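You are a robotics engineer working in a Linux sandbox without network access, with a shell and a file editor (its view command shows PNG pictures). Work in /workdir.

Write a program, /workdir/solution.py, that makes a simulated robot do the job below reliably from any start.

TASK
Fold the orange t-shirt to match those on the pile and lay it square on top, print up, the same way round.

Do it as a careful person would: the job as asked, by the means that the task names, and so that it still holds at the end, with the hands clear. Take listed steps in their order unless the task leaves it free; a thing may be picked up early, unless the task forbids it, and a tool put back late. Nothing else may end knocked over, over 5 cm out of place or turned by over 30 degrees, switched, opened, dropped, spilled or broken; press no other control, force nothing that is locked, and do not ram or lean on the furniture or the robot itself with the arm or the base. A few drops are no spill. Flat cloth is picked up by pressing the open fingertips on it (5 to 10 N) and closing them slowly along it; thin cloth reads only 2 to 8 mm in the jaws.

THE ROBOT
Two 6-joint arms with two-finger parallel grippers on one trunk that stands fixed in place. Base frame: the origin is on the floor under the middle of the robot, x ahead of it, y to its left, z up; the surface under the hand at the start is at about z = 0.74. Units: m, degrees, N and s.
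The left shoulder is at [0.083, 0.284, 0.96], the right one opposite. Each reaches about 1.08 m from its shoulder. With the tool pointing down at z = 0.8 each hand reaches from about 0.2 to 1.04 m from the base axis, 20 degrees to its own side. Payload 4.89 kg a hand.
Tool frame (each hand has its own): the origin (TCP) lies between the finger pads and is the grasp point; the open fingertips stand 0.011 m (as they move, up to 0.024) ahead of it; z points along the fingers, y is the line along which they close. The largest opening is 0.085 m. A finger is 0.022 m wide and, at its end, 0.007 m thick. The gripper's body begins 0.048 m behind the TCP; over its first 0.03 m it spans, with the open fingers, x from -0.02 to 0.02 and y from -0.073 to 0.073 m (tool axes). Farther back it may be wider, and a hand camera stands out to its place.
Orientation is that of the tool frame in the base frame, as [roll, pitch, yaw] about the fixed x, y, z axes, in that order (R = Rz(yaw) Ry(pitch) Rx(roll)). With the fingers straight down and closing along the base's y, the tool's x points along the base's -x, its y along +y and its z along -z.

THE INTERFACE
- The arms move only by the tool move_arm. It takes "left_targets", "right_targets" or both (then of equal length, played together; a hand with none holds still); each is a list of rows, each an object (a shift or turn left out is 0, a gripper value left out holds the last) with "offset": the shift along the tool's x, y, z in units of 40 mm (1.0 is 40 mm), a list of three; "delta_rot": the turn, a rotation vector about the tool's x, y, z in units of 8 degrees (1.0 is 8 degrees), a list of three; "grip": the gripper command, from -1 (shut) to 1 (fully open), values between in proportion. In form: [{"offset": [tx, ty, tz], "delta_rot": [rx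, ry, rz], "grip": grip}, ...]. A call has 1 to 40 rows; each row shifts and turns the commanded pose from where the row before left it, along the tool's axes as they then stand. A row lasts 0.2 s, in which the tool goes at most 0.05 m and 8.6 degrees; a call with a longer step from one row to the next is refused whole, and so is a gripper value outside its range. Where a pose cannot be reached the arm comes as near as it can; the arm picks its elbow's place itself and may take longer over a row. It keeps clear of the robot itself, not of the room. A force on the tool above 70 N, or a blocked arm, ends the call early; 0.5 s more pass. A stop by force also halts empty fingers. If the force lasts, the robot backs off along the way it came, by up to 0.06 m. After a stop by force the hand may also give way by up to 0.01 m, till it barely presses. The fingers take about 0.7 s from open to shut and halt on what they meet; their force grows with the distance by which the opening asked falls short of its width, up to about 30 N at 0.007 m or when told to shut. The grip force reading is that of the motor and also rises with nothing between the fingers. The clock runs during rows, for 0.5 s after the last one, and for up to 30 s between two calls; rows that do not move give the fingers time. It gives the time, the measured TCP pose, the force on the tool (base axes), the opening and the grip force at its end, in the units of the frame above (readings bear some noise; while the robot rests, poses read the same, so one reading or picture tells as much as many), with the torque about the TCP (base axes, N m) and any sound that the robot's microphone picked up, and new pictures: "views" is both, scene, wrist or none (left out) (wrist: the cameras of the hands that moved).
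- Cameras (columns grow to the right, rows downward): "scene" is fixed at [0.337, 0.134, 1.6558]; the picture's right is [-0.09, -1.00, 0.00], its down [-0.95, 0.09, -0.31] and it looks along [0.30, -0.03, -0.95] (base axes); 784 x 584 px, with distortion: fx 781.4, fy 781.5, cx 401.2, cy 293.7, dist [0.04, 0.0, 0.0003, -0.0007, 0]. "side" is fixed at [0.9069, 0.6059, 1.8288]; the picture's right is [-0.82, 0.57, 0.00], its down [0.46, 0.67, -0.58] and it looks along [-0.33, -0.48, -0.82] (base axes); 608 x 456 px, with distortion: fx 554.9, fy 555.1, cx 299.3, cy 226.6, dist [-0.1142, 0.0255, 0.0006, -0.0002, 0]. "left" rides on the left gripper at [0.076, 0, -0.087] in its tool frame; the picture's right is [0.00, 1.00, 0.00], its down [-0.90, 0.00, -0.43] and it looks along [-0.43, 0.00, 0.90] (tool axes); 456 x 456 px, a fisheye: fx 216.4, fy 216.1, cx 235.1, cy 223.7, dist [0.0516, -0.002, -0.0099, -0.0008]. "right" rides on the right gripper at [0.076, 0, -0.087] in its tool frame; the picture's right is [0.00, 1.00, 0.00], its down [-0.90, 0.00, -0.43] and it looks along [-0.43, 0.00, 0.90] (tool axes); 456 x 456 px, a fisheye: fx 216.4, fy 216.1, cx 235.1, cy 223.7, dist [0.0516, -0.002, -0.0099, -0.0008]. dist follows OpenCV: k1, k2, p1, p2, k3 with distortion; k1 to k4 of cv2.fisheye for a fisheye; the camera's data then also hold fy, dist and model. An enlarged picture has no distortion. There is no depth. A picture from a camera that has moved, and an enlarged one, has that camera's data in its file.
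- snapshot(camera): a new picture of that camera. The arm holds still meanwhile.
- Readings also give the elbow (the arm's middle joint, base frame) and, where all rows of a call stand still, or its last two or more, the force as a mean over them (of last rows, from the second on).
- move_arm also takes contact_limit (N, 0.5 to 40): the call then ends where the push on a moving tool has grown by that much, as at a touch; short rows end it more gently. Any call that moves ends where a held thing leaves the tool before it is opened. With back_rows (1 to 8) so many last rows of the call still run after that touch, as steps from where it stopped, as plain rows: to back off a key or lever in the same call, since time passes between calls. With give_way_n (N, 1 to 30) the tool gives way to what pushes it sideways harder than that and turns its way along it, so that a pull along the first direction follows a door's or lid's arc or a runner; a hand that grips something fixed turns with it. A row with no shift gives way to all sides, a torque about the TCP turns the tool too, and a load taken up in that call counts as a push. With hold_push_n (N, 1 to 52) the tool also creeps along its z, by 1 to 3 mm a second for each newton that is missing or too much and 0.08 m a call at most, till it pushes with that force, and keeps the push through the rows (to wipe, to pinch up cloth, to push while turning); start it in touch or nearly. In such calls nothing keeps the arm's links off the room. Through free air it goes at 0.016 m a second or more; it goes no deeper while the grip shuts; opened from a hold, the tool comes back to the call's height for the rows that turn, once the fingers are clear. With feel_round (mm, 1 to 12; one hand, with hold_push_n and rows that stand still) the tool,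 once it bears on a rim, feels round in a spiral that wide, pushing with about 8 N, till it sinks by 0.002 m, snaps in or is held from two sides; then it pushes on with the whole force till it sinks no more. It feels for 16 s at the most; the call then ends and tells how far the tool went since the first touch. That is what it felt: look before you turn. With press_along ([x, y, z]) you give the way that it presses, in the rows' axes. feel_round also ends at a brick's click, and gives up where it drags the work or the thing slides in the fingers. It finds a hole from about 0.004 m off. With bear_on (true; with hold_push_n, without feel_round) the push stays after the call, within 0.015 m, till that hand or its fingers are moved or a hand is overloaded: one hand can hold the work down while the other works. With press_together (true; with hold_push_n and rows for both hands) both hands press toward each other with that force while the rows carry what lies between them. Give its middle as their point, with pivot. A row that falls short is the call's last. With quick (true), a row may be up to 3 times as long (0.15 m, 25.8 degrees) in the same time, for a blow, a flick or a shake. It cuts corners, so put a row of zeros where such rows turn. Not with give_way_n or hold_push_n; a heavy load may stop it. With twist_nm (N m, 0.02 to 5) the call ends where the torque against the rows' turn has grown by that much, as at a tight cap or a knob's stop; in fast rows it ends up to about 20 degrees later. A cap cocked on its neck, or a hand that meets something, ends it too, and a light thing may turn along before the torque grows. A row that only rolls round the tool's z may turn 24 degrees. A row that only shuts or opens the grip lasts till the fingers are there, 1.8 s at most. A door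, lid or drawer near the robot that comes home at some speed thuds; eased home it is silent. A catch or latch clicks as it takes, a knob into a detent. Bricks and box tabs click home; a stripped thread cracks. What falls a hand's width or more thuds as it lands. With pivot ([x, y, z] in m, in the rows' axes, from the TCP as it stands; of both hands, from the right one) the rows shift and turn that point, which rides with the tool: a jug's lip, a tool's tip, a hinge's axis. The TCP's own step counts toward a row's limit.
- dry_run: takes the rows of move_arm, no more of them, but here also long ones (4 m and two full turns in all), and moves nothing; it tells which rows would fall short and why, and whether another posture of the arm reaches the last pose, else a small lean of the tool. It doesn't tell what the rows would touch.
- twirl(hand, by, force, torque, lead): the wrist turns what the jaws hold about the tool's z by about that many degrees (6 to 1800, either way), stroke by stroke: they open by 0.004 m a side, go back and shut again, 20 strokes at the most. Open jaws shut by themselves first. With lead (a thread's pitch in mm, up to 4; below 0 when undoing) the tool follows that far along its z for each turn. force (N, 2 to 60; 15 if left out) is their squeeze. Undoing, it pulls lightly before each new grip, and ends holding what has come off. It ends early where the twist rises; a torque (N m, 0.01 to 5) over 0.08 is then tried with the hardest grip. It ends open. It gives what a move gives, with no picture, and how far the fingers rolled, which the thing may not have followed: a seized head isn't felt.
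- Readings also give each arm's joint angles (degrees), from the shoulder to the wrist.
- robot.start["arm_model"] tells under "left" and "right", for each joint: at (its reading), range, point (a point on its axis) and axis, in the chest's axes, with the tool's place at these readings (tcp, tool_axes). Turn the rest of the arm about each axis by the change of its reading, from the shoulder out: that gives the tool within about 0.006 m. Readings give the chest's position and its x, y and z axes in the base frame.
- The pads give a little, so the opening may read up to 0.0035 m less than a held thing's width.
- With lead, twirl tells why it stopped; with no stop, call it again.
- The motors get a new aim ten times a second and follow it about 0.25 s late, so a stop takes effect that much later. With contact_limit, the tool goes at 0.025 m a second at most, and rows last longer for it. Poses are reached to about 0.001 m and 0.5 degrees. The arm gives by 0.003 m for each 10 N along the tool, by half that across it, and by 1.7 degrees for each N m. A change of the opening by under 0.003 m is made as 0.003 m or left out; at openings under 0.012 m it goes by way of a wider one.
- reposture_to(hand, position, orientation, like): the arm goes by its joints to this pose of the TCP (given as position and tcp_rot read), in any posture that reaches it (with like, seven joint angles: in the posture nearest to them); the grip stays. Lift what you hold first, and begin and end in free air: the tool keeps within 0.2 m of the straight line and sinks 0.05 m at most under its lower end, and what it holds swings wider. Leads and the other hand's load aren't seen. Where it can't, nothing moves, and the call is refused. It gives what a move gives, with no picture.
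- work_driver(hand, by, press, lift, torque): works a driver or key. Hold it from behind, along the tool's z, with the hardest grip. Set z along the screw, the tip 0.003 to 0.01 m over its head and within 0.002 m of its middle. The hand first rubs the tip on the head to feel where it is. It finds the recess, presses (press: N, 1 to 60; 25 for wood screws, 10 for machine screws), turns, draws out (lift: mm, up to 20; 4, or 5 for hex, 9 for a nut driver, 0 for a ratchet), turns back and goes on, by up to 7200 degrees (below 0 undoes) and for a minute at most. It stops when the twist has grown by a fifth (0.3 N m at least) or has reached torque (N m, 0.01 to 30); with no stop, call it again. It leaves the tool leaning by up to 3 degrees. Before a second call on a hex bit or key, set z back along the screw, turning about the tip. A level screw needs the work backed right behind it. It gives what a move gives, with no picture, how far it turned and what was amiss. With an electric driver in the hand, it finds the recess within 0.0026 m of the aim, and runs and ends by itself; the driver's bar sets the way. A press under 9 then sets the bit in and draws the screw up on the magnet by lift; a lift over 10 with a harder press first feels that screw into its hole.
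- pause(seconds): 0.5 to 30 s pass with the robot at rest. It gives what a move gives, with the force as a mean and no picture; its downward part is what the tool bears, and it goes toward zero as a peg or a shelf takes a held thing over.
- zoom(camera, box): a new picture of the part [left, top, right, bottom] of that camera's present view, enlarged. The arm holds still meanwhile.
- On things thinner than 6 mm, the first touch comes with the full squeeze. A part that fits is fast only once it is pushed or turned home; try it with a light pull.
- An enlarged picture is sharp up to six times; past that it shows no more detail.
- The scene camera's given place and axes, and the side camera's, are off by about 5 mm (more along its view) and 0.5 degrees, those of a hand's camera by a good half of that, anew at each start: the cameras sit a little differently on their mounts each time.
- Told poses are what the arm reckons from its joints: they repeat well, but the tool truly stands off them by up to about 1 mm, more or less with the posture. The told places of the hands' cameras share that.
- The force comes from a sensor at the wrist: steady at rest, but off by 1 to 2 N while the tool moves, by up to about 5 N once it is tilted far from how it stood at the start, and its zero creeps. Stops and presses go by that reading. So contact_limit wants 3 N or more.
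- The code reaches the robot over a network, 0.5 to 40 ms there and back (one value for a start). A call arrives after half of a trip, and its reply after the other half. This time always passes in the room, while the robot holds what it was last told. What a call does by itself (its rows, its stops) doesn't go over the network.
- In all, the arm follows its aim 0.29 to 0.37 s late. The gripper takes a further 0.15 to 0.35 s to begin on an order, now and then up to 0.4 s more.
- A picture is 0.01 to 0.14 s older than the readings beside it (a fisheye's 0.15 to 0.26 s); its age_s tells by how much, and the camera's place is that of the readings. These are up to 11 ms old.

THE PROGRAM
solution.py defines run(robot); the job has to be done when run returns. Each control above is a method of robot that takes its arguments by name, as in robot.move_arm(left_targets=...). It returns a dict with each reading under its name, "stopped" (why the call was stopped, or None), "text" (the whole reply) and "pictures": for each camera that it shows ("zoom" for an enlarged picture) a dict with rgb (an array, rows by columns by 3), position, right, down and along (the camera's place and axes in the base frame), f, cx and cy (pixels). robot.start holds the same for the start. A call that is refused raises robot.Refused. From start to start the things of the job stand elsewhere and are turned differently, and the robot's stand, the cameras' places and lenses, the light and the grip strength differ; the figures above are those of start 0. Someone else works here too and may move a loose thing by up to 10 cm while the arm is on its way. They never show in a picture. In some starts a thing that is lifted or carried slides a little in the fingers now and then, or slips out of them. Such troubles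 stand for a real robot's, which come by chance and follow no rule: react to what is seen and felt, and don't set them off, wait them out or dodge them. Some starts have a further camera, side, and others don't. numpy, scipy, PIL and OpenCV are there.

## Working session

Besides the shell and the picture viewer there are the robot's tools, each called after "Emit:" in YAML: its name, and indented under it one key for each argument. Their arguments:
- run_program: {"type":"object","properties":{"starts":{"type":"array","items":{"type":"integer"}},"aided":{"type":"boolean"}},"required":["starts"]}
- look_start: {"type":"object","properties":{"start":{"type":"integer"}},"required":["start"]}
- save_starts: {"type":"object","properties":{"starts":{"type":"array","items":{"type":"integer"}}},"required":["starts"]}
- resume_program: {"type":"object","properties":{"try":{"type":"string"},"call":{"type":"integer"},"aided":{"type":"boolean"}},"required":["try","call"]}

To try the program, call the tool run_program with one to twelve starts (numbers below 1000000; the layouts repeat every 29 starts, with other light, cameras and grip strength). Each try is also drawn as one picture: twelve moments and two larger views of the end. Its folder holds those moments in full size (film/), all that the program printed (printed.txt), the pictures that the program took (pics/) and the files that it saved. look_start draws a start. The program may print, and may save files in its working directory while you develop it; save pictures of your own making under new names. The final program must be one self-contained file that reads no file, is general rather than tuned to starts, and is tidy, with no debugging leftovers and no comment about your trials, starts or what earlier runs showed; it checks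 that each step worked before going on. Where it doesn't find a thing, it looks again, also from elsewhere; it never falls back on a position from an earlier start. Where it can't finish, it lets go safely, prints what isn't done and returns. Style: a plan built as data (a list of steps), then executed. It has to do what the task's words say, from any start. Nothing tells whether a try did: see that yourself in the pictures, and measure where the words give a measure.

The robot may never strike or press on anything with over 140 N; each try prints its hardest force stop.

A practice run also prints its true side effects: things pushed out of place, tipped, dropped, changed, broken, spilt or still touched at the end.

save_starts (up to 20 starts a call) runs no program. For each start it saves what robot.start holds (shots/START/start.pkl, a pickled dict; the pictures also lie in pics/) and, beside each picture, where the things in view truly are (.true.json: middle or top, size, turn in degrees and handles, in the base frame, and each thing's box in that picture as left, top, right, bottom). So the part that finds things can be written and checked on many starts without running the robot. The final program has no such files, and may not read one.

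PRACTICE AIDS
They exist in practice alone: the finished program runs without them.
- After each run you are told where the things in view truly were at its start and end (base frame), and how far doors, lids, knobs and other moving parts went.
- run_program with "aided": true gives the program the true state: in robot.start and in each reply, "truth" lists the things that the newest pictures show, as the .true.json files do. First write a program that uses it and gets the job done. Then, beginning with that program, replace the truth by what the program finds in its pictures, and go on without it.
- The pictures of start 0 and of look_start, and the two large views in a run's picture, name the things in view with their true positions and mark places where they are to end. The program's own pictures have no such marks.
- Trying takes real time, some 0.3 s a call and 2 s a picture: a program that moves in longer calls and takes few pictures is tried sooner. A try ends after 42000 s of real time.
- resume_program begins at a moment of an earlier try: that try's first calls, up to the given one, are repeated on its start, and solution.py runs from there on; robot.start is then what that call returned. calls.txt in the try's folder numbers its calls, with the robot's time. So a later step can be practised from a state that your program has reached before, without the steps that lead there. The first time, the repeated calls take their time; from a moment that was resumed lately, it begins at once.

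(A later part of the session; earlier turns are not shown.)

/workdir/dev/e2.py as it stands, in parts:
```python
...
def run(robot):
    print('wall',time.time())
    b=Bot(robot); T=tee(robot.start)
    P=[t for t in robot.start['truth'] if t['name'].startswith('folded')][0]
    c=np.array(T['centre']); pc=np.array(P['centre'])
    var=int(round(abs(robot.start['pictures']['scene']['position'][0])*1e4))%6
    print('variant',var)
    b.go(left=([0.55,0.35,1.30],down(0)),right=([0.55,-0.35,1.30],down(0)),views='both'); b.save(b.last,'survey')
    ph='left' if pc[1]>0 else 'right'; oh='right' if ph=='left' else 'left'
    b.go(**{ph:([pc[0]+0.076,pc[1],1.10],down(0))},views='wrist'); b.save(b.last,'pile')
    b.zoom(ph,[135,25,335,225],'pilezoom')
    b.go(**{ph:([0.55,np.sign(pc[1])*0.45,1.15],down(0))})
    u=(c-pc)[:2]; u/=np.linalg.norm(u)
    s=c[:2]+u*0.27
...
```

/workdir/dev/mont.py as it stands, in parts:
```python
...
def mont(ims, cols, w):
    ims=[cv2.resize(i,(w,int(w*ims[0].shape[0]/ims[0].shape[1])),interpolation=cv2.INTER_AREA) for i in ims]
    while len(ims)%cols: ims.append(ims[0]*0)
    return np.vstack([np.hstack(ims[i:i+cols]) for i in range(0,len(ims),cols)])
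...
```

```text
truly, at the end (base frame, m): orange t-shirt middle [0.617, 0.037, 0.775], its own corners (two of the hem, then the upper outer ends) [[0.561, 0.008, 0.745], [0.586, 0.049, 0.742], [0.626, -0.007, 0.741], [0.608, 0.159, 0.876]], the middle of its top edge [0.659, 0.072, 0.742], 23% lying open; folded orange t-shirt middle [0.536, -0.309, 0.792], turned -78.0 degrees; folded orange t-shirt middle [0.542, -0.297, 0.771], turned -77.0 degrees; folded orange t-shirt middle [0.538, -0.305, 0.75], turned -79.0 degrees
, 0.748], [0.493, -0.011, 0.745], [0.625, -0.11, 0.77]], 'top_z': 0.82, 'own_corners': [[0.562, 0.0, 0.746], [0.588, 0.047, 0.742], [0.627, -0.009, 0.741], [0.614, 0.17, 0.747]], 'lies_open': 0.2, 'neck': [0.657, 0.063, 0.742]}
[ 100.1] t=33.5  stop=None
     left [0.6141, 0.1582, 0.8002] [179.9, 0.0, -178.7] F [0.1, 0.0, 0.0] w 0.04 0.0
     right [0.5502, -0.4499, 1.15] [-180.0, 0.0, -180.0] F [0.3, 0.7, -0.5] w 0.0851 0.0
     truth {'name': 'orange t-shirt', 'centre': [0.617, 0.024, 0.766], 'corners': [[0.731, 0.06, 0.743], [0.602, 0.173, 0.748], [0.493, -0.011, 0.745], [0.625, -0.11, 0.769]], 'top_z': 0.82, 'own_corners': [[0.562, 0.0, 0.746], [0.588, 0.047, 0.742], [0.627, -0.009, 0.741], [0.614, 0.17, 0.747]], 'lies_open': 0.2, 'neck': [0.657, 0.063, 0.742]}
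wall 1798424852.3839664
[ 147.5] t=34.6  stop=None
     left [0.6155, 0.1578, 0.7649] [-179.7, 0.2, -178.7] F [-1.3, -0.1, 9.6] w 0.0403 1.7
     right [0.55, -0.4499, 1.15] [-180.0, 0.0, -180.0] F [0.5, 0.7, -1.0] w 0.0851 0.1
     truth {'name': 'orange t-shirt', 'centre': [0.617, 0.024, 0.765], 'corners': [[0.731, 0.06, 0.743], [0.601, 0.168, 0.75], [0.492, -0.013, 0.745], [0.625, -0.109, 0.772]], 'top_z': 0.82, 'own_corners': [[0.562, 0.0, 0.746], [0.588, 0.047, 0.742], [0.627, -0.009, 0.741], [0.613, 0.167, 0.747]], 'lies_open': 0.2, 'neck': [0.657, 0.063, 0.742]}
[ 234.5] t=36.0 plain stop=None
     left [0.6162, 0.1571, 0.7666] [-179.4, 0.7, -178.7] F [-0.1, -1.9, 12.6] w 0.0024 36.7
     right [0.5499, -0.45, 1.15] [-180.0, 0.0, -180.0] F [0.3, 0.3, -0.8] w 0.0851 0.1
     truth {'name': 'orange t-shirt', 'centre': [0.617, 0.032, 0.765], 'corners': [[0.736, 0.058, 0.741], [0.594, 0.165, 0.747], [0.492, -0.01, 0.745], [0.619, -0.102, 0.778]], 'top_z': 0.819, 'own_corners': [[0.562, 0.008, 0.745], [0.586, 0.049, 0.742], [0.626, -0.007, 0.741], [0.611, 0.157, 0.747]], 'lies_open': 0.21, 'neck': [0.661, 0.069, 0.742]}
[ 297.2] t=37.5  stop=None
     left [0.6142, 0.1583, 0.895] [179.7, -0.6, -178.7] F [0.3, 0.5, -0.3] w 0.0019 36.8
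     right [0.5502, -0.4498, 1.15] [-180.0, 0.0, -180.0] F [-0.1, 0.0, -0.5] w 0.0851 0.0
     truth {'name': 'orange t-shirt', 'centre': [0.617, 0.037, 0.775], 'corners': [[0.733, 0.078, 0.748], [0.561, 0.175, 0.795], [0.492, -0.011, 0.745], [0.632, -0.101, 0.773]], 'top_z': 0.887, 'own_corners': [[0.561, 0.008, 0.745], [0.586, 0.049, 0.742], [0.626, -0.007, 0.741], [0.609, 0.159, 0.876]], 'lies_open': 0.23, 'neck': [0.659, 0.072, 0.742]}
wall 1798425052.1646976

start 7: the program ran to its end; ended at 20 s after 10 calls; force stops 0; side effects: show tee is still touched; picture: runs/004_start7/film.png
truly, at the start (base frame, m): orange t-shirt middle [0.776, 0.001, 0.766], its own corners (two of the hem, then the upper outer ends) [[0.731, -0.039, 0.746], [0.741, 0.014, 0.742], [0.796, -0.028, 0.741], [0.728, 0.139, 0.747]], the middle of its top edge [0.802, 0.05, 0.742], 20% lying open; folded orange t-shirt middle [0.778, -0.434, 0.792], turned -117.0 degrees; folded orange t-shirt middle [0.784, -0.429, 0.771], turned -115.0 degrees; folded orange t-shirt middle [0.776, -0.431, 0.75], turned -118.0 degrees
truly, at the end (base frame, m): orange t-shirt middle [0.771, 0.012, 0.774], its own corners (two of the hem, then the upper outer ends) [[0.73, -0.035, 0.745], [0.739, 0.013, 0.742], [0.795, -0.027, 0.741], [0.73, 0.129, 0.87]], the middle of its top edge [0.799, 0.057, 0.742], 22% lying open; folded orange t-shirt middle [0.778, -0.434, 0.792], turned -117.0 degrees; folded orange t-shirt middle [0.784, -0.429, 0.771], turned -115.0 degrees
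0.669, -0.071, 0.745], [0.825, -0.124, 0.769]], 'top_z': 0.82, 'own_corners': [[0.731, -0.039, 0.746], [0.741, 0.014, 0.742], [0.796, -0.028, 0.741], [0.728, 0.139, 0.747]], 'lies_open': 0.2, 'neck': [0.802, 0.05, 0.742]}
[  38.6] t=11.5  stop=None
     left [0.7322, 0.1269, 0.7998] [179.9, 0.0, -160.8] F [-0.7, 0.5, 1.3] w 0.0294 0.0
     right [0.5502, -0.4503, 1.1497] [180.0, 0.0, 180.0] F [0.0, -0.1, -0.3] w 0.0851 0.2
     truth {'name': 'orange t-shirt', 'centre': [0.776, 0.001, 0.766], 'corners': [[0.874, 0.071, 0.743], [0.716, 0.138, 0.748], [0.669, -0.071, 0.745], [0.825, -0.124, 0.769]], 'top_z': 0.82, 'own_corners': [[0.731, -0.039, 0.746], [0.741, 0.014, 0.742], [0.796, -0.028, 0.741], [0.728, 0.139, 0.747]], 'lies_open': 0.2, 'neck': [0.802, 0.05, 0.742]}
wall 1798424816.241599
[  68.0] t=12.5  stop=None
     left [0.7325, 0.1279, 0.7665] [-179.3, 0.1, -160.8] F [-1.6, 0.5, 9.6] w 0.0301 1.1
     right [0.5502, -0.4504, 1.1497] [180.0, 0.0, 180.0] F [0.0, 0.1, -0.5] w 0.0851 0.1
     truth {'name': 'orange t-shirt', 'centre': [0.776, 0.001, 0.766], 'corners': [[0.874, 0.071, 0.743], [0.717, 0.136, 0.742], [0.669, -0.071, 0.745], [0.825, -0.123, 0.771]], 'top_z': 0.82, 'own_corners': [[0.731, -0.039, 0.746], [0.741, 0.014, 0.742], [0.796, -0.028, 0.741], [0.729, 0.137, 0.741]], 'lies_open': 0.2, 'neck': [0.802, 0.05, 0.742]}
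[ 337.0] t=18.1 plain stop=None
     left [0.7329, 0.1266, 0.7673] [-179.5, 0.3, -160.9] F [0.0, -0.6, 11.6] w 0.0032 9.2
     right [0.5501, -0.4504, 1.1497] [180.0, 0.0, 180.0] F [-0.1, -0.1, -0.3] w 0.0851 0.0
     truth {'name': 'orange t-shirt', 'centre': [0.775, 0.005, 0.765], 'corners': [[0.878, 0.07, 0.742], [0.706, 0.124, 0.742], [0.669, -0.071, 0.745], [0.821, -0.121, 0.774]], 'top_z': 0.82, 'own_corners': [[0.73, -0.035, 0.745], [0.739, 0.013, 0.742], [0.795, -0.027, 0.741], [0.732, 0.127, 0.742]], 'lies_open': 0.2, 'neck': [0.804, 0.055, 0.742]}
[ 402.6] t=19.6  stop=None
     left [0.7314, 0.129, 0.8956] [179.6, -0.3, -160.9] F [-0.7, 0.5, 0.6] w 0.0029 7.9
     right [0.5504, -0.4502, 1.1497] [180.0, 0.0, 180.0] F [0.0, 0.2, 0.1] w 0.0851 0.1
     truth {'name': 'orange t-shirt', 'centre': [0.771, 0.012, 0.774], 'corners': [[0.866, 0.089, 0.747], [0.68, 0.126, 0.794], [0.67, -0.078, 0.745], [0.831, -0.115, 0.775]], 'top_z': 0.879, 'own_corners': [[0.73, -0.035, 0.745], [0.739, 0.013, 0.742], [0.795, -0.027, 0.741], [0.73, 0.129, 0.87]], 'lies_open': 0.22, 'neck': [0.799, 0.057, 0.742]}
wall 1798425183.2871733

start 13: the program ran to its end; ended at 19 s after 10 calls; force stops 0; side effects: show tee is still touched; picture: runs/004_start13/film.png
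truly, at the start (base frame, m): orange t-shirt middle [0.755, -0.04, 0.766], its own corners (two of the hem, then the upper outer ends) [[0.815, -0.031, 0.746], [0.777, -0.07, 0.742], [0.754, -0.005, 0.741], [0.72, -0.182, 0.747]], the middle of its top edge [0.707, -0.067, 0.742], 20% lying open; folded orange t-shirt middle [0.657, 0.411, 0.792], turned 86.0 degrees; folded orange t-shirt middle [0.653, 0.408, 0.771], turned 87.0 degrees; folded orange t-shirt middle [0.659, 0.416, 0.75], turned 85.0 degrees
truly, at the end (base frame, m): orange t-shirt middle [0.752, -0.049, 0.776], its own corners (two of the hem, then the upper outer ends) [[0.814, -0.035, 0.745], [0.78, -0.071, 0.742], [0.754, -0.006, 0.741], [0.724, -0.172, 0.871]], the middle of its top edge [0.706, -0.073, 0.742], 23% lying open; folded orange t-shirt middle [0.657, 0.411, 0.792], turned 86.0 degrees; folded orange t-shirt middle [0.653, 0.408, 0.771], turned 87.0 degrees
0.038, 0.745], [0.782, 0.091, 0.77]], 'top_z': 0.82, 'own_corners': [[0.815, -0.031, 0.746], [0.777, -0.07, 0.742], [0.754, -0.005, 0.741], [0.72, -0.182, 0.747]], 'lies_open': 0.2, 'neck': [0.707, -0.067, 0.742]}
[  36.1] t=10.7  stop=None
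     left [0.5499, 0.4502, 1.15] [180.0, 0.0, 180.0] F [0.7, 0.6, -0.1] w 0.0852 0.2
     right [0.7227, -0.1698, 0.8002] [180.0, 0.0, 166.4] F [0.4, -0.4, 0.4] w 0.0296 0.0
     truth {'name': 'orange t-shirt', 'centre': [0.755, -0.04, 0.766], 'corners': [[0.635, -0.045, 0.743], [0.731, -0.187, 0.748], [0.884, -0.038, 0.745], [0.782, 0.091, 0.769]], 'top_z': 0.82, 'own_corners': [[0.815, -0.031, 0.746], [0.777, -0.07, 0.742], [0.754, -0.005, 0.741], [0.72, -0.182, 0.747]], 'lies_open': 0.2, 'neck': [0.707, -0.067, 0.742]}
wall 1798424812.9283116
[  64.2] t=11.8  stop=None
     left [0.5497, 0.4502, 1.1501] [180.0, 0.0, 180.0] F [0.6, 0.6, 0.0] w 0.0852 0.1
     right [0.7231, -0.1695, 0.766] [179.7, 0.0, 166.0] F [-1.3, 0.0, 7.8] w 0.03 0.6
     truth {'name': 'orange t-shirt', 'centre': [0.755, -0.04, 0.766], 'corners': [[0.635, -0.045, 0.743], [0.732, -0.185, 0.748], [0.885, -0.038, 0.745], [0.782, 0.091, 0.771]], 'top_z': 0.82, 'own_corners': [[0.815, -0.031, 0.746], [0.777, -0.07, 0.742], [0.754, -0.005, 0.741], [0.721, -0.181, 0.744]], 'lies_open': 0.2, 'neck': [0.707, -0.067, 0.742]}
[ 313.2] t=17.5 plain stop=None
     left [0.5496, 0.4503, 1.1501] [180.0, 0.0, 180.0] F [0.5, 0.6, -0.2] w 0.0852 0.1
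     right [0.7247, -0.1696, 0.7667] [179.8, 0.0, 165.9] F [0.4, 2.0, 10.3] w 0.0029 5.2
     truth {'name': 'orange t-shirt', 'centre': [0.754, -0.043, 0.766], 'corners': [[0.633, -0.042, 0.741], [0.744, -0.182, 0.745], [0.885, -0.038, 0.745], [0.783, 0.088, 0.774]], 'top_z': 0.819, 'own_corners': [[0.814, -0.034, 0.745], [0.777, -0.071, 0.742], [0.754, -0.006, 0.741], [0.727, -0.171, 0.742]], 'lies_open': 0.21, 'neck': [0.703, -0.07, 0.742]}
[ 368.8] t=19.0  stop=None
     left [0.5499, 0.4502, 1.15] [180.0, 0.0, 180.0] F [0.5, 1.0, -0.1] w 0.0852 0.0
     right [0.7216, -0.1708, 0.8953] [-180.0, 0.1, 166.5] F [0.1, -0.3, -0.5] w 0.0029 4.9
     truth {'name': 'orange t-shirt', 'centre': [0.752, -0.049, 0.776], 'corners': [[0.63, -0.058, 0.747], [0.773, -0.196, 0.796], [0.885, -0.038, 0.745], [0.772, 0.089, 0.77]], 'top_z': 0.886, 'own_corners': [[0.814, -0.035, 0.745], [0.78, -0.071, 0.742], [0.754, -0.006, 0.741], [0.724, -0.172, 0.871]], 'lies_open': 0.23, 'neck': [0.706, -0.073, 0.742]}
wall 1798425149.2277648

start 14: the program ran to its end; ended at 23 s after 10 calls; force stops 0; side effects: show tee is still touched; picture: runs/004_start14/film.png
truly, at the start (base frame, m): orange t-shirt middle [0.765, -0.073, 0.766], its own corners (two of the hem, then the upper outer ends) [[0.722, -0.114, 0.746], [0.73, -0.061, 0.742], [0.787, -0.1, 0.741], [0.711, 0.063, 0.747]], the middle of its top edge [0.789, -0.022, 0.742], 20% lying open; folded orange t-shirt middle [0.775, -0.397, 0.792], turned -74.0 degrees; folded orange t-shirt middle [0.78, -0.387, 0.771], turned -72.0 degrees; folded orange t-shirt middle [0.777, -0.392, 0.75], turned -75.0 degrees
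truly, at the end (base frame, m): orange t-shirt middle [0.759, -0.056, 0.774], its own corners (two of the hem, then the upper outer ends) [[0.719, -0.104, 0.745], [0.726, -0.058, 0.742], [0.784, -0.095, 0.741], [0.708, 0.05, 0.874]], the middle of its top edge [0.789, -0.009, 0.742], 23% lying open; folded orange t-shirt middle [0.775, -0.397, 0.792], turned -74.0 degrees; folded orange t-shirt middle [0.78, -0.387, 0.771], turned -72.0 degrees
, 0.745], [0.821, -0.195, 0.77]], 'top_z': 0.82, 'own_corners': [[0.722, -0.114, 0.746], [0.73, -0.061, 0.742], [0.787, -0.1, 0.741], [0.711, 0.063, 0.747]], 'lies_open': 0.2, 'neck': [0.789, -0.022, 0.742]}
[  36.6] t=12.6  stop=None
     left [0.7154, 0.0529, 0.8001] [180.0, -0.1, -158.4] F [0.2, 0.2, 0.2] w 0.0503 0.0
     right [0.5503, -0.4517, 1.1499] [-180.0, 0.1, 179.9] F [0.0, -0.7, -0.3] w 0.0852 0.1
     truth {'name': 'orange t-shirt', 'centre': [0.765, -0.073, 0.766], 'corners': [[0.86, 0.002, 0.743], [0.698, 0.061, 0.748], [0.662, -0.15, 0.745], [0.821, -0.195, 0.77]], 'top_z': 0.82, 'own_corners': [[0.722, -0.114, 0.746], [0.73, -0.061, 0.742], [0.787, -0.1, 0.741], [0.711, 0.062, 0.747]], 'lies_open': 0.2, 'neck': [0.789, -0.022, 0.742]}
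wall 1798424788.99055
[  60.4] t=13.6  stop=None
     left [0.7158, 0.0517, 0.7661] [-179.8, -0.1, -158.4] F [-0.3, 0.8, 5.9] w 0.0503 0.7
     right [0.5502, -0.4517, 1.1499] [-180.0, 0.1, 179.9] F [-0.1, -0.4, 0.0] w 0.0852 0.1
     truth {'name': 'orange t-shirt', 'centre': [0.765, -0.072, 0.765], 'corners': [[0.86, 0.002, 0.743], [0.698, 0.056, 0.749], [0.662, -0.15, 0.745], [0.819, -0.194, 0.774]], 'top_z': 0.82, 'own_corners': [[0.722, -0.114, 0.746], [0.73, -0.061, 0.742], [0.787, -0.1, 0.741], [0.71, 0.059, 0.748]], 'lies_open': 0.2, 'neck': [0.789, -0.022, 0.742]}
[ 405.7] t=20.8 holdpush stop=None
     left [0.7161, 0.0509, 0.7671] [180.0, 0.4, -158.1] F [0.7, -0.2, 6.9] w 0.0027 5.6
     right [0.5502, -0.4517, 1.1499] [-180.0, 0.1, 179.9] F [0.2, -0.6, -0.1] w 0.0852 0.1
     truth {'name': 'orange t-shirt', 'centre': [0.762, -0.061, 0.764], 'corners': [[0.867, 0.004, 0.741], [0.695, 0.05, 0.749], [0.659, -0.143, 0.745], [0.808, -0.185, 0.783]], 'top_z': 0.819, 'own_corners': [[0.719, -0.103, 0.746], [0.727, -0.058, 0.742], [0.784, -0.095, 0.741], [0.708, 0.048, 0.745]], 'lies_open': 0.21, 'neck': [0.793, -0.011, 0.742]}
[ 489.0] t=23.0  stop=None
     left [0.7158, 0.0523, 0.8955] [179.8, -0.2, -158.6] F [-0.3, 0.4, -0.5] w 0.0024 6.2
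     right [0.5503, -0.4517, 1.1499] [-180.0, 0.1, 179.9] F [0.4, -0.6, 0.1] w 0.0852 0.1
     truth {'name': 'orange t-shirt', 'centre': [0.759, -0.056, 0.774], 'corners': [[0.82, -0.181, 0.778], [0.854, 0.024, 0.749], [0.667, 0.06, 0.793], [0.661, -0.15, 0.745]], 'top_z': 0.889, 'own_corners': [[0.719, -0.104, 0.745], [0.726, -0.058, 0.742], [0.784, -0.095, 0.741], [0.708, 0.05, 0.874]], 'lies_open': 0.23, 'neck': [0.789, -0.009, 0.742]}
wall 1798425244.1785514

start 21: the program ran to its end; ended at 45 s after 26 calls; force stops 0; side effects: show tee is still touched; picture: runs/004_start21/film.png
truly, at the start (base frame, m): orange t-shirt middle [0.779, -0.101, 0.766], its own corners (two of the hem, then the upper outer ends) [[0.831, -0.071, 0.746], [0.811, -0.12, 0.742], [0.765, -0.069, 0.741], [0.8, -0.245, 0.747]], the middle of its top edge [0.745, -0.144, 0.742], 21% lying open; folded orange t-shirt middle [0.7, 0.32, 0.792], turned 105.0 degrees; folded orange t-shirt middle [0.695, 0.309, 0.771], turned 106.0 degrees; folded orange t-shirt middle [0.698, 0.316, 0.75], turned 103.0 degrees
truly, at the end (base frame, m): orange t-shirt middle [0.781, -0.117, 0.775], its own corners (two of the hem, then the upper outer ends) [[0.832, -0.08, 0.745], [0.813, -0.123, 0.742], [0.766, -0.073, 0.741], [0.803, -0.233, 0.876]], the middle of its top edge [0.742, -0.156, 0.742], 23% lying open; folded orange t-shirt middle [0.7, 0.32, 0.792], turned 105.0 degrees; folded orange t-shirt middle [0.695, 0.309, 0.771], turned 106.0 degrees; folded orange t-shirt middle [0.698, 0.316, 0.75], turned 103.0 degrees
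, [0.755, 0.031, 0.77]], 'top_z': 0.82, 'own_corners': [[0.831, -0.071, 0.746], [0.811, -0.12, 0.742], [0.765, -0.069, 0.741], [0.8, -0.245, 0.747]], 'lies_open': 0.21, 'neck': [0.745, -0.144, 0.742]}
[ 109.9] t=35.2  stop=None
     left [0.5496, 0.4506, 1.1497] [179.9, 0.2, -179.9] F [-0.5, -0.7, 1.1] w 0.0852 0.0
     right [0.7983, -0.2329, 0.7998] [179.8, -0.2, -171.4] F [0.3, 0.0, 0.8] w 0.0399 0.0
     truth {'name': 'orange t-shirt', 'centre': [0.779, -0.101, 0.766], 'corners': [[0.67, -0.151, 0.743], [0.812, -0.247, 0.748], [0.898, -0.051, 0.745], [0.755, 0.031, 0.769]], 'top_z': 0.82, 'own_corners': [[0.831, -0.071, 0.746], [0.811, -0.12, 0.742], [0.765, -0.069, 0.741], [0.8, -0.245, 0.747]], 'lies_open': 0.21, 'neck': [0.745, -0.144, 0.742]}
wall 1798424888.741195
[ 170.2] t=36.4  stop=None
     left [0.5494, 0.4506, 1.1498] [179.9, 0.2, -179.9] F [-0.5, -0.7, 0.8] w 0.0852 0.0
     right [0.7983, -0.2329, 0.7664] [179.9, 0.3, -171.8] F [0.6, -0.7, 4.3] w 0.0399 0.7
     truth {'name': 'orange t-shirt', 'centre': [0.779, -0.101, 0.765], 'corners': [[0.67, -0.151, 0.743], [0.813, -0.242, 0.751], [0.898, -0.05, 0.745], [0.756, 0.03, 0.772]], 'top_z': 0.82, 'own_corners': [[0.831, -0.071, 0.746], [0.811, -0.121, 0.742], [0.765, -0.069, 0.741], [0.801, -0.242, 0.748]], 'lies_open': 0.2, 'neck': [0.745, -0.144, 0.742]}
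[ 477.2] t=43.9 holdpush stop=None
     left [0.5494, 0.4506, 1.1497] [179.9, 0.2, -179.9] F [-0.6, -0.5, 0.6] w 0.0852 0.1
     right [0.7985, -0.2326, 0.7674] [179.7, 0.1, -171.8] F [0.4, 0.5, 7.0] w 0.0024 8.5
     truth {'name': 'orange t-shirt', 'centre': [0.78, -0.111, 0.765], 'corners': [[0.664, -0.151, 0.742], [0.823, -0.237, 0.742], [0.9, -0.057, 0.745], [0.763, 0.021, 0.781]], 'top_z': 0.82, 'own_corners': [[0.832, -0.08, 0.746], [0.812, -0.122, 0.742], [0.766, -0.073, 0.741], [0.805, -0.232, 0.746]], 'lies_open': 0.2, 'neck': [0.739, -0.153, 0.742]}
[ 520.2] t=45.3  stop=None
     left [0.5496, 0.4505, 1.1497] [179.9, 0.1, -179.9] F [-0.6, -0.4, 0.4] w 0.0852 0.0
     right [0.797, -0.2331, 0.8969] [-179.8, 0.2, -171.8] F [-0.1, -0.1, -0.6] w 0.0024 8.2
     truth {'name': 'orange t-shirt', 'centre': [0.781, -0.117, 0.775], 'corners': [[0.67, -0.171, 0.749], [0.846, -0.251, 0.794], [0.9, -0.054, 0.745], [0.751, 0.02, 0.775]], 'top_z': 0.889, 'own_corners': [[0.832, -0.08, 0.745], [0.813, -0.123, 0.742], [0.766, -0.073, 0.741], [0.803, -0.233, 0.876]], 'lies_open': 0.23, 'neck': [0.742, -0.156, 0.742]}
wall 1798425301.4170194

start 24: the program ran to its end; ended at 17 s after 10 calls; force stops 0; side effects: show tee is still touched; picture: runs/004_start24/film.png
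truly, at the start (base frame, m): orange t-shirt middle [0.631, 0.002, 0.766], its own corners (two of the hem, then the upper outer ends) [[0.571, 0.003, 0.746], [0.614, 0.035, 0.742], [0.627, -0.033, 0.741], [0.688, 0.136, 0.747]], the middle of its top edge [0.683, 0.021, 0.742], 21% lying open; folded orange t-shirt middle [0.591, -0.357, 0.792], turned -76.0 degrees; folded orange t-shirt middle [0.596, -0.346, 0.771], turned -75.0 degrees; folded orange t-shirt middle [0.593, -0.353, 0.75], turned -78.0 degrees
truly, at the end (base frame, m): orange t-shirt middle [0.635, 0.008, 0.775], its own corners (two of the hem, then the upper outer ends) [[0.573, 0.005, 0.745], [0.612, 0.036, 0.742], [0.627, -0.032, 0.741], [0.678, 0.135, 0.868]], the middle of its top edge [0.687, 0.024, 0.742], 23% lying open; folded orange t-shirt middle [0.591, -0.357, 0.792], turned -76.0 degrees; folded orange t-shirt middle [0.596, -0.346, 0.771], turned -75.0 degrees; folded orange t-shirt middle [0.593, -0.353, 0.75], turned -78.0 degrees
4, 0.021, 0.745], [0.584, -0.124, 0.769]], 'top_z': 0.82, 'own_corners': [[0.571, 0.003, 0.746], [0.614, 0.035, 0.742], [0.627, -0.033, 0.741], [0.688, 0.136, 0.747]], 'lies_open': 0.21, 'neck': [0.683, 0.021, 0.742]}
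[  32.4] t=10.8  stop=None
     left [0.6842, 0.1256, 0.7998] [-179.9, 0.1, 157.1] F [0.4, -0.4, 0.0] w 0.0244 0.0
     right [0.5502, -0.4501, 1.1498] [-180.0, 0.0, -180.0] F [0.0, -0.2, -0.5] w 0.0851 0.0
     truth {'name': 'orange t-shirt', 'centre': [0.631, 0.002, 0.766], 'corners': [[0.75, -0.012, 0.743], [0.678, 0.144, 0.748], [0.504, 0.021, 0.745], [0.584, -0.124, 0.769]], 'top_z': 0.82, 'own_corners': [[0.571, 0.003, 0.746], [0.614, 0.035, 0.742], [0.627, -0.033, 0.741], [0.688, 0.136, 0.747]], 'lies_open': 0.21, 'neck': [0.683, 0.021, 0.742]}
wall 1798424809.2683241
[  59.1] t=11.9  stop=None
     left [0.6835, 0.125, 0.7662] [179.9, 0.2, 156.7] F [-1.4, 0.4, 6.6] w 0.0248 1.2
     right [0.5501, -0.45, 1.1498] [-180.0, 0.0, -180.0] F [0.2, -0.3, -0.3] w 0.0851 0.1
     truth {'name': 'orange t-shirt', 'centre': [0.631, 0.002, 0.766], 'corners': [[0.75, -0.012, 0.743], [0.679, 0.144, 0.741], [0.503, 0.02, 0.745], [0.584, -0.123, 0.77]], 'top_z': 0.82, 'own_corners': [[0.571, 0.003, 0.746], [0.614, 0.035, 0.742], [0.627, -0.033, 0.741], [0.688, 0.136, 0.741]], 'lies_open': 0.21, 'neck': [0.683, 0.021, 0.742]}
[ 244.2] t=15.7 moving stop=None
     left [0.6835, 0.1247, 0.7667] [179.8, 0.0, 156.5] F [-0.1, -0.6, 3.5] w 0.0011 25.3
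     right [0.5502, -0.45, 1.1498] [-180.0, 0.0, -180.0] F [0.1, -0.3, -0.2] w 0.0851 0.1
     truth {'name': 'orange t-shirt', 'centre': [0.633, 0.005, 0.766], 'corners': [[0.752, -0.015, 0.742], [0.692, 0.131, 0.741], [0.503, 0.02, 0.745], [0.583, -0.12, 0.773]], 'top_z': 0.82, 'own_corners': [[0.572, 0.005, 0.745], [0.614, 0.035, 0.742], [0.627, -0.032, 0.741], [0.682, 0.134, 0.741]], 'lies_open': 0.21, 'neck': [0.688, 0.023, 0.742]}
[ 297.4] t=17.2  stop=None
     left [0.6826, 0.1252, 0.8989] [179.9, -0.1, 157.1] F [0.2, 0.1, 0.2] w 0.0011 24.9
     right [0.5502, -0.45, 1.1498] [-180.0, 0.0, -180.0] F [-0.1, -0.6, -0.4] w 0.0851 0.1
     truth {'name': 'orange t-shirt', 'centre': [0.635, 0.008, 0.775], 'corners': [[0.757, -0.007, 0.746], [0.632, 0.152, 0.795], [0.503, 0.021, 0.745], [0.595, -0.124, 0.769]], 'top_z': 0.882, 'own_corners': [[0.573, 0.005, 0.745], [0.612, 0.036, 0.742], [0.627, -0.032, 0.741], [0.678, 0.135, 0.868]], 'lies_open': 0.23, 'neck': [0.687, 0.024, 0.742]}
wall 1798425077.925504

start 27: the program ran to its end; ended at 21 s after 10 calls; force stops 0; side effects: show tee is still touched; picture: runs/004_start27/film.png
truly, at the start (base frame, m): orange t-shirt middle [0.392, -0.023, 0.766], its own corners (two of the hem, then the upper outer ends) [[0.35, -0.066, 0.746], [0.356, -0.012, 0.742], [0.414, -0.049, 0.741], [0.331, 0.111, 0.747]], the middle of its top edge [0.413, 0.029, 0.742], 20% lying open; folded orange t-shirt middle [0.406, -0.336, 0.792], turned -99.0 degrees; folded orange t-shirt middle [0.411, -0.339, 0.771], turned -98.0 degrees; folded orange t-shirt middle [0.404, -0.346, 0.75], turned -101.0 degrees
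truly, at the end (base frame, m): orange t-shirt middle [0.385, -0.008, 0.774], its own corners (two of the hem, then the upper outer ends) [[0.347, -0.058, 0.745], [0.353, -0.011, 0.742], [0.412, -0.046, 0.741], [0.33, 0.099, 0.878]], the middle of its top edge [0.411, 0.041, 0.742], 23% lying open; folded orange t-shirt middle [0.406, -0.336, 0.792], turned -99.0 degrees; folded orange t-shirt middle [0.411, -0.339, 0.771], turned -98.0 degrees; folded orange t-shirt middle [0.404, -0.346, 0.75], turned -101.0 degrees
0.745], [0.452, -0.142, 0.769]], 'top_z': 0.82, 'own_corners': [[0.35, -0.066, 0.746], [0.356, -0.012, 0.742], [0.414, -0.049, 0.741], [0.331, 0.111, 0.747]], 'lies_open': 0.2, 'neck': [0.413, 0.029, 0.742]}
[  32.9] t=10.9  stop=None
     left [0.3364, 0.0998, 0.8009] [179.9, 0.1, -155.4] F [0.7, 0.6, 0.3] w 0.0505 0.1
     right [0.5497, -0.4499, 1.1503] [-179.8, 0.1, 179.9] F [1.1, 0.7, -0.2] w 0.0851 0.0
     truth {'name': 'orange t-shirt', 'centre': [0.392, -0.022, 0.766], 'corners': [[0.483, 0.056, 0.743], [0.319, 0.108, 0.748], [0.291, -0.103, 0.745], [0.452, -0.142, 0.77]], 'top_z': 0.82, 'own_corners': [[0.35, -0.066, 0.746], [0.356, -0.012, 0.742], [0.414, -0.049, 0.741], [0.331, 0.11, 0.748]], 'lies_open': 0.2, 'neck': [0.413, 0.029, 0.742]}
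wall 1798424785.5205598
[  58.4] t=12.0  stop=None
     left [0.3366, 0.0998, 0.7662] [-179.3, -0.2, -155.4] F [-0.3, 0.0, 9.4] w 0.0513 2.0
     right [0.5497, -0.4498, 1.1503] [-179.8, 0.1, 179.9] F [0.9, 0.3, 0.0] w 0.0851 0.0
     truth {'name': 'orange t-shirt', 'centre': [0.391, -0.021, 0.765], 'corners': [[0.483, 0.056, 0.743], [0.32, 0.104, 0.751], [0.291, -0.105, 0.745], [0.449, -0.139, 0.778]], 'top_z': 0.821, 'own_corners': [[0.35, -0.065, 0.746], [0.356, -0.012, 0.742], [0.414, -0.049, 0.741], [0.331, 0.107, 0.749]], 'lies_open': 0.2, 'neck': [0.413, 0.029, 0.742]}
[ 402.2] t=19.5 holdpush stop=None
     left [0.3364, 0.0993, 0.767] [-179.8, 0.0, -155.5] F [2.2, -0.5, 8.9] w 0.0027 4.2
     right [0.5496, -0.4499, 1.1503] [-179.8, 0.1, 179.9] F [0.8, 0.2, 0.1] w 0.0851 0.1
     truth {'name': 'orange t-shirt', 'centre': [0.388, -0.014, 0.764], 'corners': [[0.487, 0.059, 0.742], [0.311, 0.097, 0.742], [0.289, -0.101, 0.745], [0.441, -0.134, 0.784]], 'top_z': 0.82, 'own_corners': [[0.347, -0.058, 0.746], [0.354, -0.011, 0.742], [0.412, -0.046, 0.741], [0.332, 0.098, 0.747]], 'lies_open': 0.2, 'neck': [0.415, 0.038, 0.742]}
[ 462.7] t=21.0  stop=None
     left [0.3356, 0.1012, 0.8977] [-179.8, -0.1, -155.4] F [0.4, 0.2, -0.9] w 0.0027 3.4
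     right [0.5498, -0.4498, 1.1503] [-179.8, 0.1, 179.9] F [0.7, 0.1, 0.5] w 0.0851 0.0
     truth {'name': 'orange t-shirt', 'centre': [0.385, -0.008, 0.774], 'corners': [[0.476, 0.077, 0.75], [0.289, 0.108, 0.792], [0.291, -0.106, 0.745], [0.452, -0.129, 0.778]], 'top_z': 0.889, 'own_corners': [[0.347, -0.058, 0.745], [0.353, -0.011, 0.742], [0.412, -0.046, 0.741], [0.331, 0.099, 0.877]], 'lies_open': 0.23, 'neck': [0.411, 0.041, 0.742]}
wall 1798425218.435233

start 6: the program ran to its end; ended at 39 s after 26 calls; force stops 0; side effects: show tee is still touched; picture: runs/004_start6/film.png
truly, at the start (base frame, m): orange t-shirt middle [0.735, -0.163, 0.766], its own corners (two of the hem, then the upper outer ends) [[0.789, -0.138, 0.746], [0.765, -0.186, 0.742], [0.724, -0.13, 0.741], [0.743, -0.309, 0.747]], the middle of its top edge [0.696, -0.203, 0.742], 21% lying open; folded orange t-shirt middle [0.69, 0.235, 0.792], turned 64.0 degrees; folded orange t-shirt middle [0.685, 0.23, 0.771], turned 65.0 degrees; folded orange t-shirt middle [0.692, 0.232, 0.75], turned 62.0 degrees
truly, at the end (base frame, m): orange t-shirt middle [0.735, -0.18, 0.775], its own corners (two of the hem, then the upper outer ends) [[0.79, -0.149, 0.745], [0.766, -0.189, 0.742], [0.725, -0.135, 0.741], [0.746, -0.298, 0.875]], the middle of its top edge [0.693, -0.215, 0.742], 22% lying open; folded orange t-shirt middle [0.69, 0.235, 0.792], turned 64.0 degrees
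, -0.03, 0.77]], 'top_z': 0.82, 'own_corners': [[0.789, -0.138, 0.746], [0.765, -0.186, 0.742], [0.724, -0.13, 0.741], [0.743, -0.309, 0.747]], 'lies_open': 0.21, 'neck': [0.696, -0.203, 0.742]}
[ 109.0] t=34.7  stop=None
     left [0.5508, 0.451, 1.1494] [-180.0, 0.0, -179.9] F [0.2, -0.2, 0.1] w 0.0853 0.1
     right [0.7424, -0.2967, 0.8002] [179.5, 0.1, -176.5] F [-0.9, -0.8, 0.3] w 0.0401 0.0
     truth {'name': 'orange t-shirt', 'centre': [0.735, -0.163, 0.766], 'corners': [[0.622, -0.203, 0.743], [0.755, -0.311, 0.748], [0.858, -0.124, 0.745], [0.722, -0.03, 0.769]], 'top_z': 0.82, 'own_corners': [[0.789, -0.138, 0.746], [0.765, -0.186, 0.742], [0.724, -0.13, 0.741], [0.743, -0.309, 0.747]], 'lies_open': 0.21, 'neck': [0.696, -0.203, 0.742]}
wall 1798424884.680276
[ 159.1] t=35.8  stop=None
     left [0.5507, 0.451, 1.1494] [-180.0, 0.0, -179.9] F [0.5, 0.3, 0.1] w 0.0853 0.0
     right [0.7428, -0.2965, 0.7651] [179.8, 0.0, -176.9] F [-2.7, 0.6, 10.4] w 0.0405 1.6
     truth {'name': 'orange t-shirt', 'centre': [0.735, -0.164, 0.765], 'corners': [[0.622, -0.203, 0.743], [0.757, -0.307, 0.75], [0.858, -0.124, 0.745], [0.723, -0.031, 0.772]], 'top_z': 0.821, 'own_corners': [[0.789, -0.138, 0.746], [0.765, -0.186, 0.742], [0.724, -0.13, 0.741], [0.745, -0.306, 0.748]], 'lies_open': 0.2, 'neck': [0.696, -0.203, 0.742]}
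[ 236.2] t=37.2 plain stop=None
     left [0.5506, 0.4512, 1.1494] [-180.0, 0.0, -179.9] F [0.3, 0.4, 0.1] w 0.0853 0.0
     right [0.743, -0.2964, 0.7669] [-179.8, 0.2, -176.9] F [0.1, 1.2, 12.8] w 0.002 43.7
     truth {'name': 'orange t-shirt', 'centre': [0.735, -0.174, 0.765], 'corners': [[0.616, -0.204, 0.742], [0.763, -0.304, 0.744], [0.859, -0.132, 0.745], [0.731, -0.041, 0.781]], 'top_z': 0.82, 'own_corners': [[0.79, -0.149, 0.746], [0.766, -0.189, 0.742], [0.725, -0.135, 0.741], [0.748, -0.297, 0.747]], 'lies_open': 0.21, 'neck': [0.691, -0.212, 0.742]}
[ 289.6] t=38.7  stop=None
     left [0.551, 0.4509, 1.1493] [-180.0, 0.0, -179.9] F [-0.2, 0.5, -0.6] w 0.0853 0.1
     right [0.742, -0.2975, 0.8942] [180.0, -0.3, -176.9] F [0.3, 0.3, -0.6] w 0.002 43.7
     truth {'name': 'orange t-shirt', 'centre': [0.735, -0.18, 0.775], 'corners': [[0.619, -0.223, 0.748], [0.787, -0.319, 0.793], [0.86, -0.13, 0.745], [0.718, -0.041, 0.774]], 'top_z': 0.886, 'own_corners': [[0.79, -0.149, 0.745], [0.766, -0.189, 0.742], [0.725, -0.135, 0.741], [0.747, -0.298, 0.874]], 'lies_open': 0.23, 'neck': [0.693, -0.215, 0.742]}
wall 1798425068.472169

start 28: the program ran to its end; ended at 14 s after 10 calls; force stops 0; side effects: show tee is still touched; picture: runs/004_start28/film.png
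truly, at the start (base frame, m): orange t-shirt middle [0.662, 0.147, 0.766], its own corners (two of the hem, then the upper outer ends) [[0.603, 0.136, 0.746], [0.639, 0.176, 0.742], [0.665, 0.112, 0.741], [0.691, 0.29, 0.747]], the middle of its top edge [0.709, 0.176, 0.742], 20% lying open; folded orange t-shirt middle [0.653, -0.3, 0.792], turned -83.0 degrees; folded orange t-shirt middle [0.66, -0.289, 0.771], turned -82.0 degrees; folded orange t-shirt middle [0.655, -0.297, 0.75], turned -85.0 degrees
truly, at the end (base frame, m): orange t-shirt middle [0.664, 0.158, 0.775], its own corners (two of the hem, then the upper outer ends) [[0.604, 0.141, 0.745], [0.636, 0.177, 0.742], [0.665, 0.114, 0.741], [0.687, 0.279, 0.872]], the middle of its top edge [0.712, 0.183, 0.742], 23% lying open; folded orange t-shirt middle [0.653, -0.3, 0.792], turned -83.0 degrees; folded orange t-shirt middle [0.66, -0.289, 0.771], turned -82.0 degrees; folded orange t-shirt middle [0.655, -0.297, 0.75], turned -85.0 degrees
0.68, 0.296, 0.748], [0.533, 0.14, 0.745], [0.641, 0.015, 0.77]], 'top_z': 0.82, 'own_corners': [[0.603, 0.136, 0.746], [0.639, 0.176, 0.742], [0.665, 0.112, 0.741], [0.691, 0.29, 0.747]], 'lies_open': 0.2, 'neck': [0.709, 0.176, 0.742]}
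[  30.9] t=10.4  stop=None
     left [0.6888, 0.2775, 0.8006] [179.9, -0.1, 168.6] F [-0.8, 0.3, 0.7] w 0.0304 0.1
     right [0.55, -0.4506, 1.1497] [-180.0, 0.0, 180.0] F [-0.4, 0.2, 0.3] w 0.0851 0.2
     truth {'name': 'orange t-shirt', 'centre': [0.662, 0.147, 0.766], 'corners': [[0.782, 0.157, 0.743], [0.68, 0.296, 0.748], [0.533, 0.14, 0.745], [0.641, 0.015, 0.769]], 'top_z': 0.82, 'own_corners': [[0.603, 0.136, 0.746], [0.639, 0.176, 0.742], [0.665, 0.112, 0.741], [0.691, 0.29, 0.747]], 'lies_open': 0.2, 'neck': [0.709, 0.176, 0.742]}
wall 1798424783.1815252
[  49.3] t=11.4  stop=None
     left [0.6893, 0.2788, 0.7656] [-179.5, 0.5, 168.1] F [-0.9, 0.0, 10.4] w 0.0304 0.7
     right [0.5502, -0.4503, 1.1496] [179.9, 0.0, 180.0] F [0.2, 0.2, 0.1] w 0.0851 0.0
     truth {'name': 'orange t-shirt', 'centre': [0.662, 0.147, 0.766], 'corners': [[0.782, 0.157, 0.743], [0.681, 0.294, 0.748], [0.533, 0.14, 0.745], [0.641, 0.015, 0.771]], 'top_z': 0.82, 'own_corners': [[0.603, 0.136, 0.746], [0.639, 0.176, 0.742], [0.665, 0.112, 0.741], [0.691, 0.289, 0.744]], 'lies_open': 0.2, 'neck': [0.709, 0.176, 0.742]}
[  98.3] t=12.9 plain stop=None
     left [0.6892, 0.2781, 0.7665] [-179.8, 0.7, 168.1] F [-0.5, -1.9, 10.3] w 0.0019 39.1
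     right [0.5501, -0.4505, 1.1496] [179.9, 0.0, 180.0] F [0.0, 0.2, -0.1] w 0.0851 0.0
     truth {'name': 'orange t-shirt', 'centre': [0.663, 0.152, 0.765], 'corners': [[0.785, 0.154, 0.741], [0.672, 0.29, 0.745], [0.533, 0.14, 0.745], [0.638, 0.02, 0.775]], 'top_z': 0.82, 'own_corners': [[0.604, 0.141, 0.745], [0.636, 0.177, 0.742], [0.665, 0.114, 0.741], [0.687, 0.279, 0.743]], 'lies_open': 0.21, 'neck': [0.714, 0.18, 0.742]}
[ 164.0] t=14.3  stop=None
     left [0.6891, 0.2786, 0.8954] [179.8, -0.4, 168.6] F [-0.9, 0.3, -0.7] w 0.0019 38.6
     right [0.5505, -0.4502, 1.1495] [-180.0, 0.0, 180.0] F [0.0, 0.2, 0.3] w 0.0851 0.0
     truth {'name': 'orange t-shirt', 'centre': [0.664, 0.158, 0.775], 'corners': [[0.785, 0.172, 0.745], [0.649, 0.307, 0.793], [0.532, 0.138, 0.745], [0.65, 0.019, 0.772]], 'top_z': 0.886, 'own_corners': [[0.604, 0.141, 0.745], [0.636, 0.177, 0.742], [0.665, 0.114, 0.741], [0.687, 0.28, 0.872]], 'lies_open': 0.23, 'neck': [0.712, 0.183, 0.742]}
wall 1798424920.4504561
```

```bash
cd /workdir; for s in 2 21; do grep -A2 touch runs/004_start$s/printed.txt | grep -v truth | grep -E "touch|w 0.0[0-7]|F \[[^]]*, [3-9]\.[0-9]\]" | cut -c1-140; done; grep -E "^left_(position|wrist_force|gripper_w)" runs/004_start2/printed.txt | paste - - -; cat runs/004_start2/calls.txt | paste -s; 
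cat > dev/geo.py <<'E'
import numpy as np, cv2, json, pickle
def load(path):
    d=json.load(open(path+'.json')); d['rgb']=cv2.imread(path+'.png')[...,::-1]
    for k in ('position','right','down','along'): d[k]=np.array(d[k])
    return d
def project(pic,P):
    d=np.asarray(P,float)-pic['position']
    x,y,z=d@pic['right'],d@pic['down'],d@pic['along']
    k=pic.get('dist'); m=pic.get('model')
    if m=='fisheye':
        r=np.hypot(x,y)+1e-12; t=np.arctan2(r,z); t2=t*t
        s=t*(1+t2*(k[0]+t2*(k[1]+t2*(k[2]+t2*k[3]))))/r
        u,v=x*s,y*s; ok=t<1.1
    else:
        ok=z>0.01; z=np.maximum(z,0.01); u,v=x/z,y/z
        if m=='radial':
            r2=u*u+v*v; s=1+r2*(k[0]+r2*(k[1]+r2*k[4])); ok&=r2<1
            u,v=u*s+2*k[2]*u*v+k[3]*(r2+2*u*u),v*s+k[2]*(r2+2*v*v)+2*k[3]*u*v
    return pic['f']*u+pic['cx'],pic.get('fy',pic['f'])*v+pic['cy'],ok
def ortho(pic,z=0.74,x=(0.0,1.3),y=(-1.0,1.0),res=0.004):
    X,Y=np.meshgrid(np.arange(x[1],x[0],-res),np.arange(y[1],y[0],-res),indexing='ij')
    u,v,ok=project(pic,np.dstack([X,Y,np.full_like(X,z)]))
    u[~ok]=-9
    return cv2.remap(np.ascontiguousarray(pic['rgb']),u.astype('f4'),v.astype('f4'),cv2.INTER_LINEAR)
E
python3 - <<'E'
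import sys; sys.path.insert(0,'dev')
from geo import *; from mont import mont
ims=[]
for s in [0,1,2,4,7,13,14,21,24,27,6,28]:
    d=pickle.load(open(f'runs/004_start{s}/survey.pkl','rb'))
    a=ortho(d['pictures']['left']); b=ortho(d['pictures']['right'])
    a[:,250:]=b[:,250:]; a=a[...,::-1].copy()
    for x in (0.25,0.5,0.75,1.0): cv2.line(a,(0,int((1.3-x)/.004)),(500,int((1.3-x)/.004)),(0,255,255),1)
    for y in (-.5,0,.5): cv2.line(a,(int((1-y)/.004),0),(int((1-y)/.004),400),(0,255,255),1)
    cv2.putText(a,str(s),(5,25),0,.8,(255,255,255),2); ims.append(a)
cv2.imwrite('view/a.jpg',mont(ims,3,500))
E
```

```text
[  32.4] t=14.3 touch stop=stopped in row 2 (left hand): the force on the tool changed by as much as was asked; the commanded pose now lies 
[  43.0] t=18.5 touch stop=stopped in row 1 (left hand): the force on the tool changed by as much as was asked; the commanded pose now lies 
     left [0.6275, 0.1879, 0.759] [-180.0, 0.0, 179.9] F [0.2, -0.3, 2.0] w 0.0604 0.1
[  53.2] t=22.5 touch stop=stopped in row 2 (left hand): the force on the tool changed by as much as was asked; the commanded pose now lies 
     left [0.628, 0.1869, 0.7628] [-180.0, 0.0, 179.9] F [-0.1, -0.6, 1.5] w 0.0404 0.1
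[  63.9] t=27.1 touch stop=stopped in row 1 (left hand): the force on the tool changed by as much as was asked; the commanded pose now lies 
     left [0.6279, 0.1881, 0.7643] [-180.0, 0.0, 179.9] F [0.4, -0.2, 1.2] w 0.0204 0.1
[  74.2] t=31.1 touch stop=stopped in row 2 (left hand): the force on the tool changed by as much as was asked; the commanded pose now lies 
[  33.3] t=13.2 touch stop=stopped in row 1 (right hand): the force on the tool changed by as much as was asked; the commanded pose now lies
[  41.9] t=17.4 touch stop=stopped in row 2 (right hand): the force on the tool changed by as much as was asked; the commanded pose now lies
     right [0.8289, -0.3666, 0.7591] [180.0, 0.0, 180.0] F [0.4, 0.1, 1.2] w 0.0604 0.0
[  54.6] t=22.0 touch stop=stopped in row 1 (right hand): the force on the tool changed by as much as was asked; the commanded pose now lies
     right [0.8289, -0.3665, 0.7628] [180.0, -0.1, 180.0] F [0.3, 0.0, 1.4] w 0.0405 0.0
[  65.1] t=26.0 touch stop=stopped in row 1 (right hand): the force on the tool changed by as much as was asked; the commanded pose now lies
     right [0.8288, -0.3668, 0.7646] [180.0, 0.0, 180.0] F [-0.1, 0.1, 1.1] w 0.0204 0.1
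[  77.0] t=29.9 touch stop=stopped in row 2 (right hand): the force on the tool changed by as much as was asked; the commanded pose now lies
left_position: [0.6288, 0.1873, 0.7511]	left_wrist_force: [-0.3, -0.5, 1.1]	left_gripper_width: 0.0852
left_position: [0.6275, 0.1879, 0.759]	left_wrist_force: [-0.3, -0.3, 1.0]	left_gripper_width: 0.0604
left_position: [0.6279, 0.1869, 0.7628]	left_wrist_force: [-0.1, -0.3, 0.9]	left_gripper_width: 0.0404
left_position: [0.6279, 0.1881, 0.7643]	left_wrist_force: [0.5, -0.5, 0.9]	left_gripper_width: 0.0204
left_position: [0.6279, 0.1873, 0.7642]	left_wrist_force: [0.5, -0.2, 1.1]	left_gripper_width: 0.0
1 2.6 s move_arm	2 5.7 s move_arm	3 5.7 s zoom	4 8.2 s move_arm	5 12.1 s move_arm	6 14.3 s move_arm	7 15.3 s pause	8 16.6 s move_arm	9 18.5 s move_arm	10 19.5 s pause	11 20.8 s move_arm	12 22.5 s move_arm	13 23.5 s pause	14 25.5 s move_arm	15 27.1 s move_arm	16 28.1 s pause	17 29.4 s move_arm	18 31.1 s move_arm	19 32.1 s pause	20 33.6 s move_arm	21 35.4 s move_arm	22 36.5 s move_arm	23 37.6 s move_arm	24 44.9 s move_arm	25 46.4 s move_arm	26 46.5 s zoom
```

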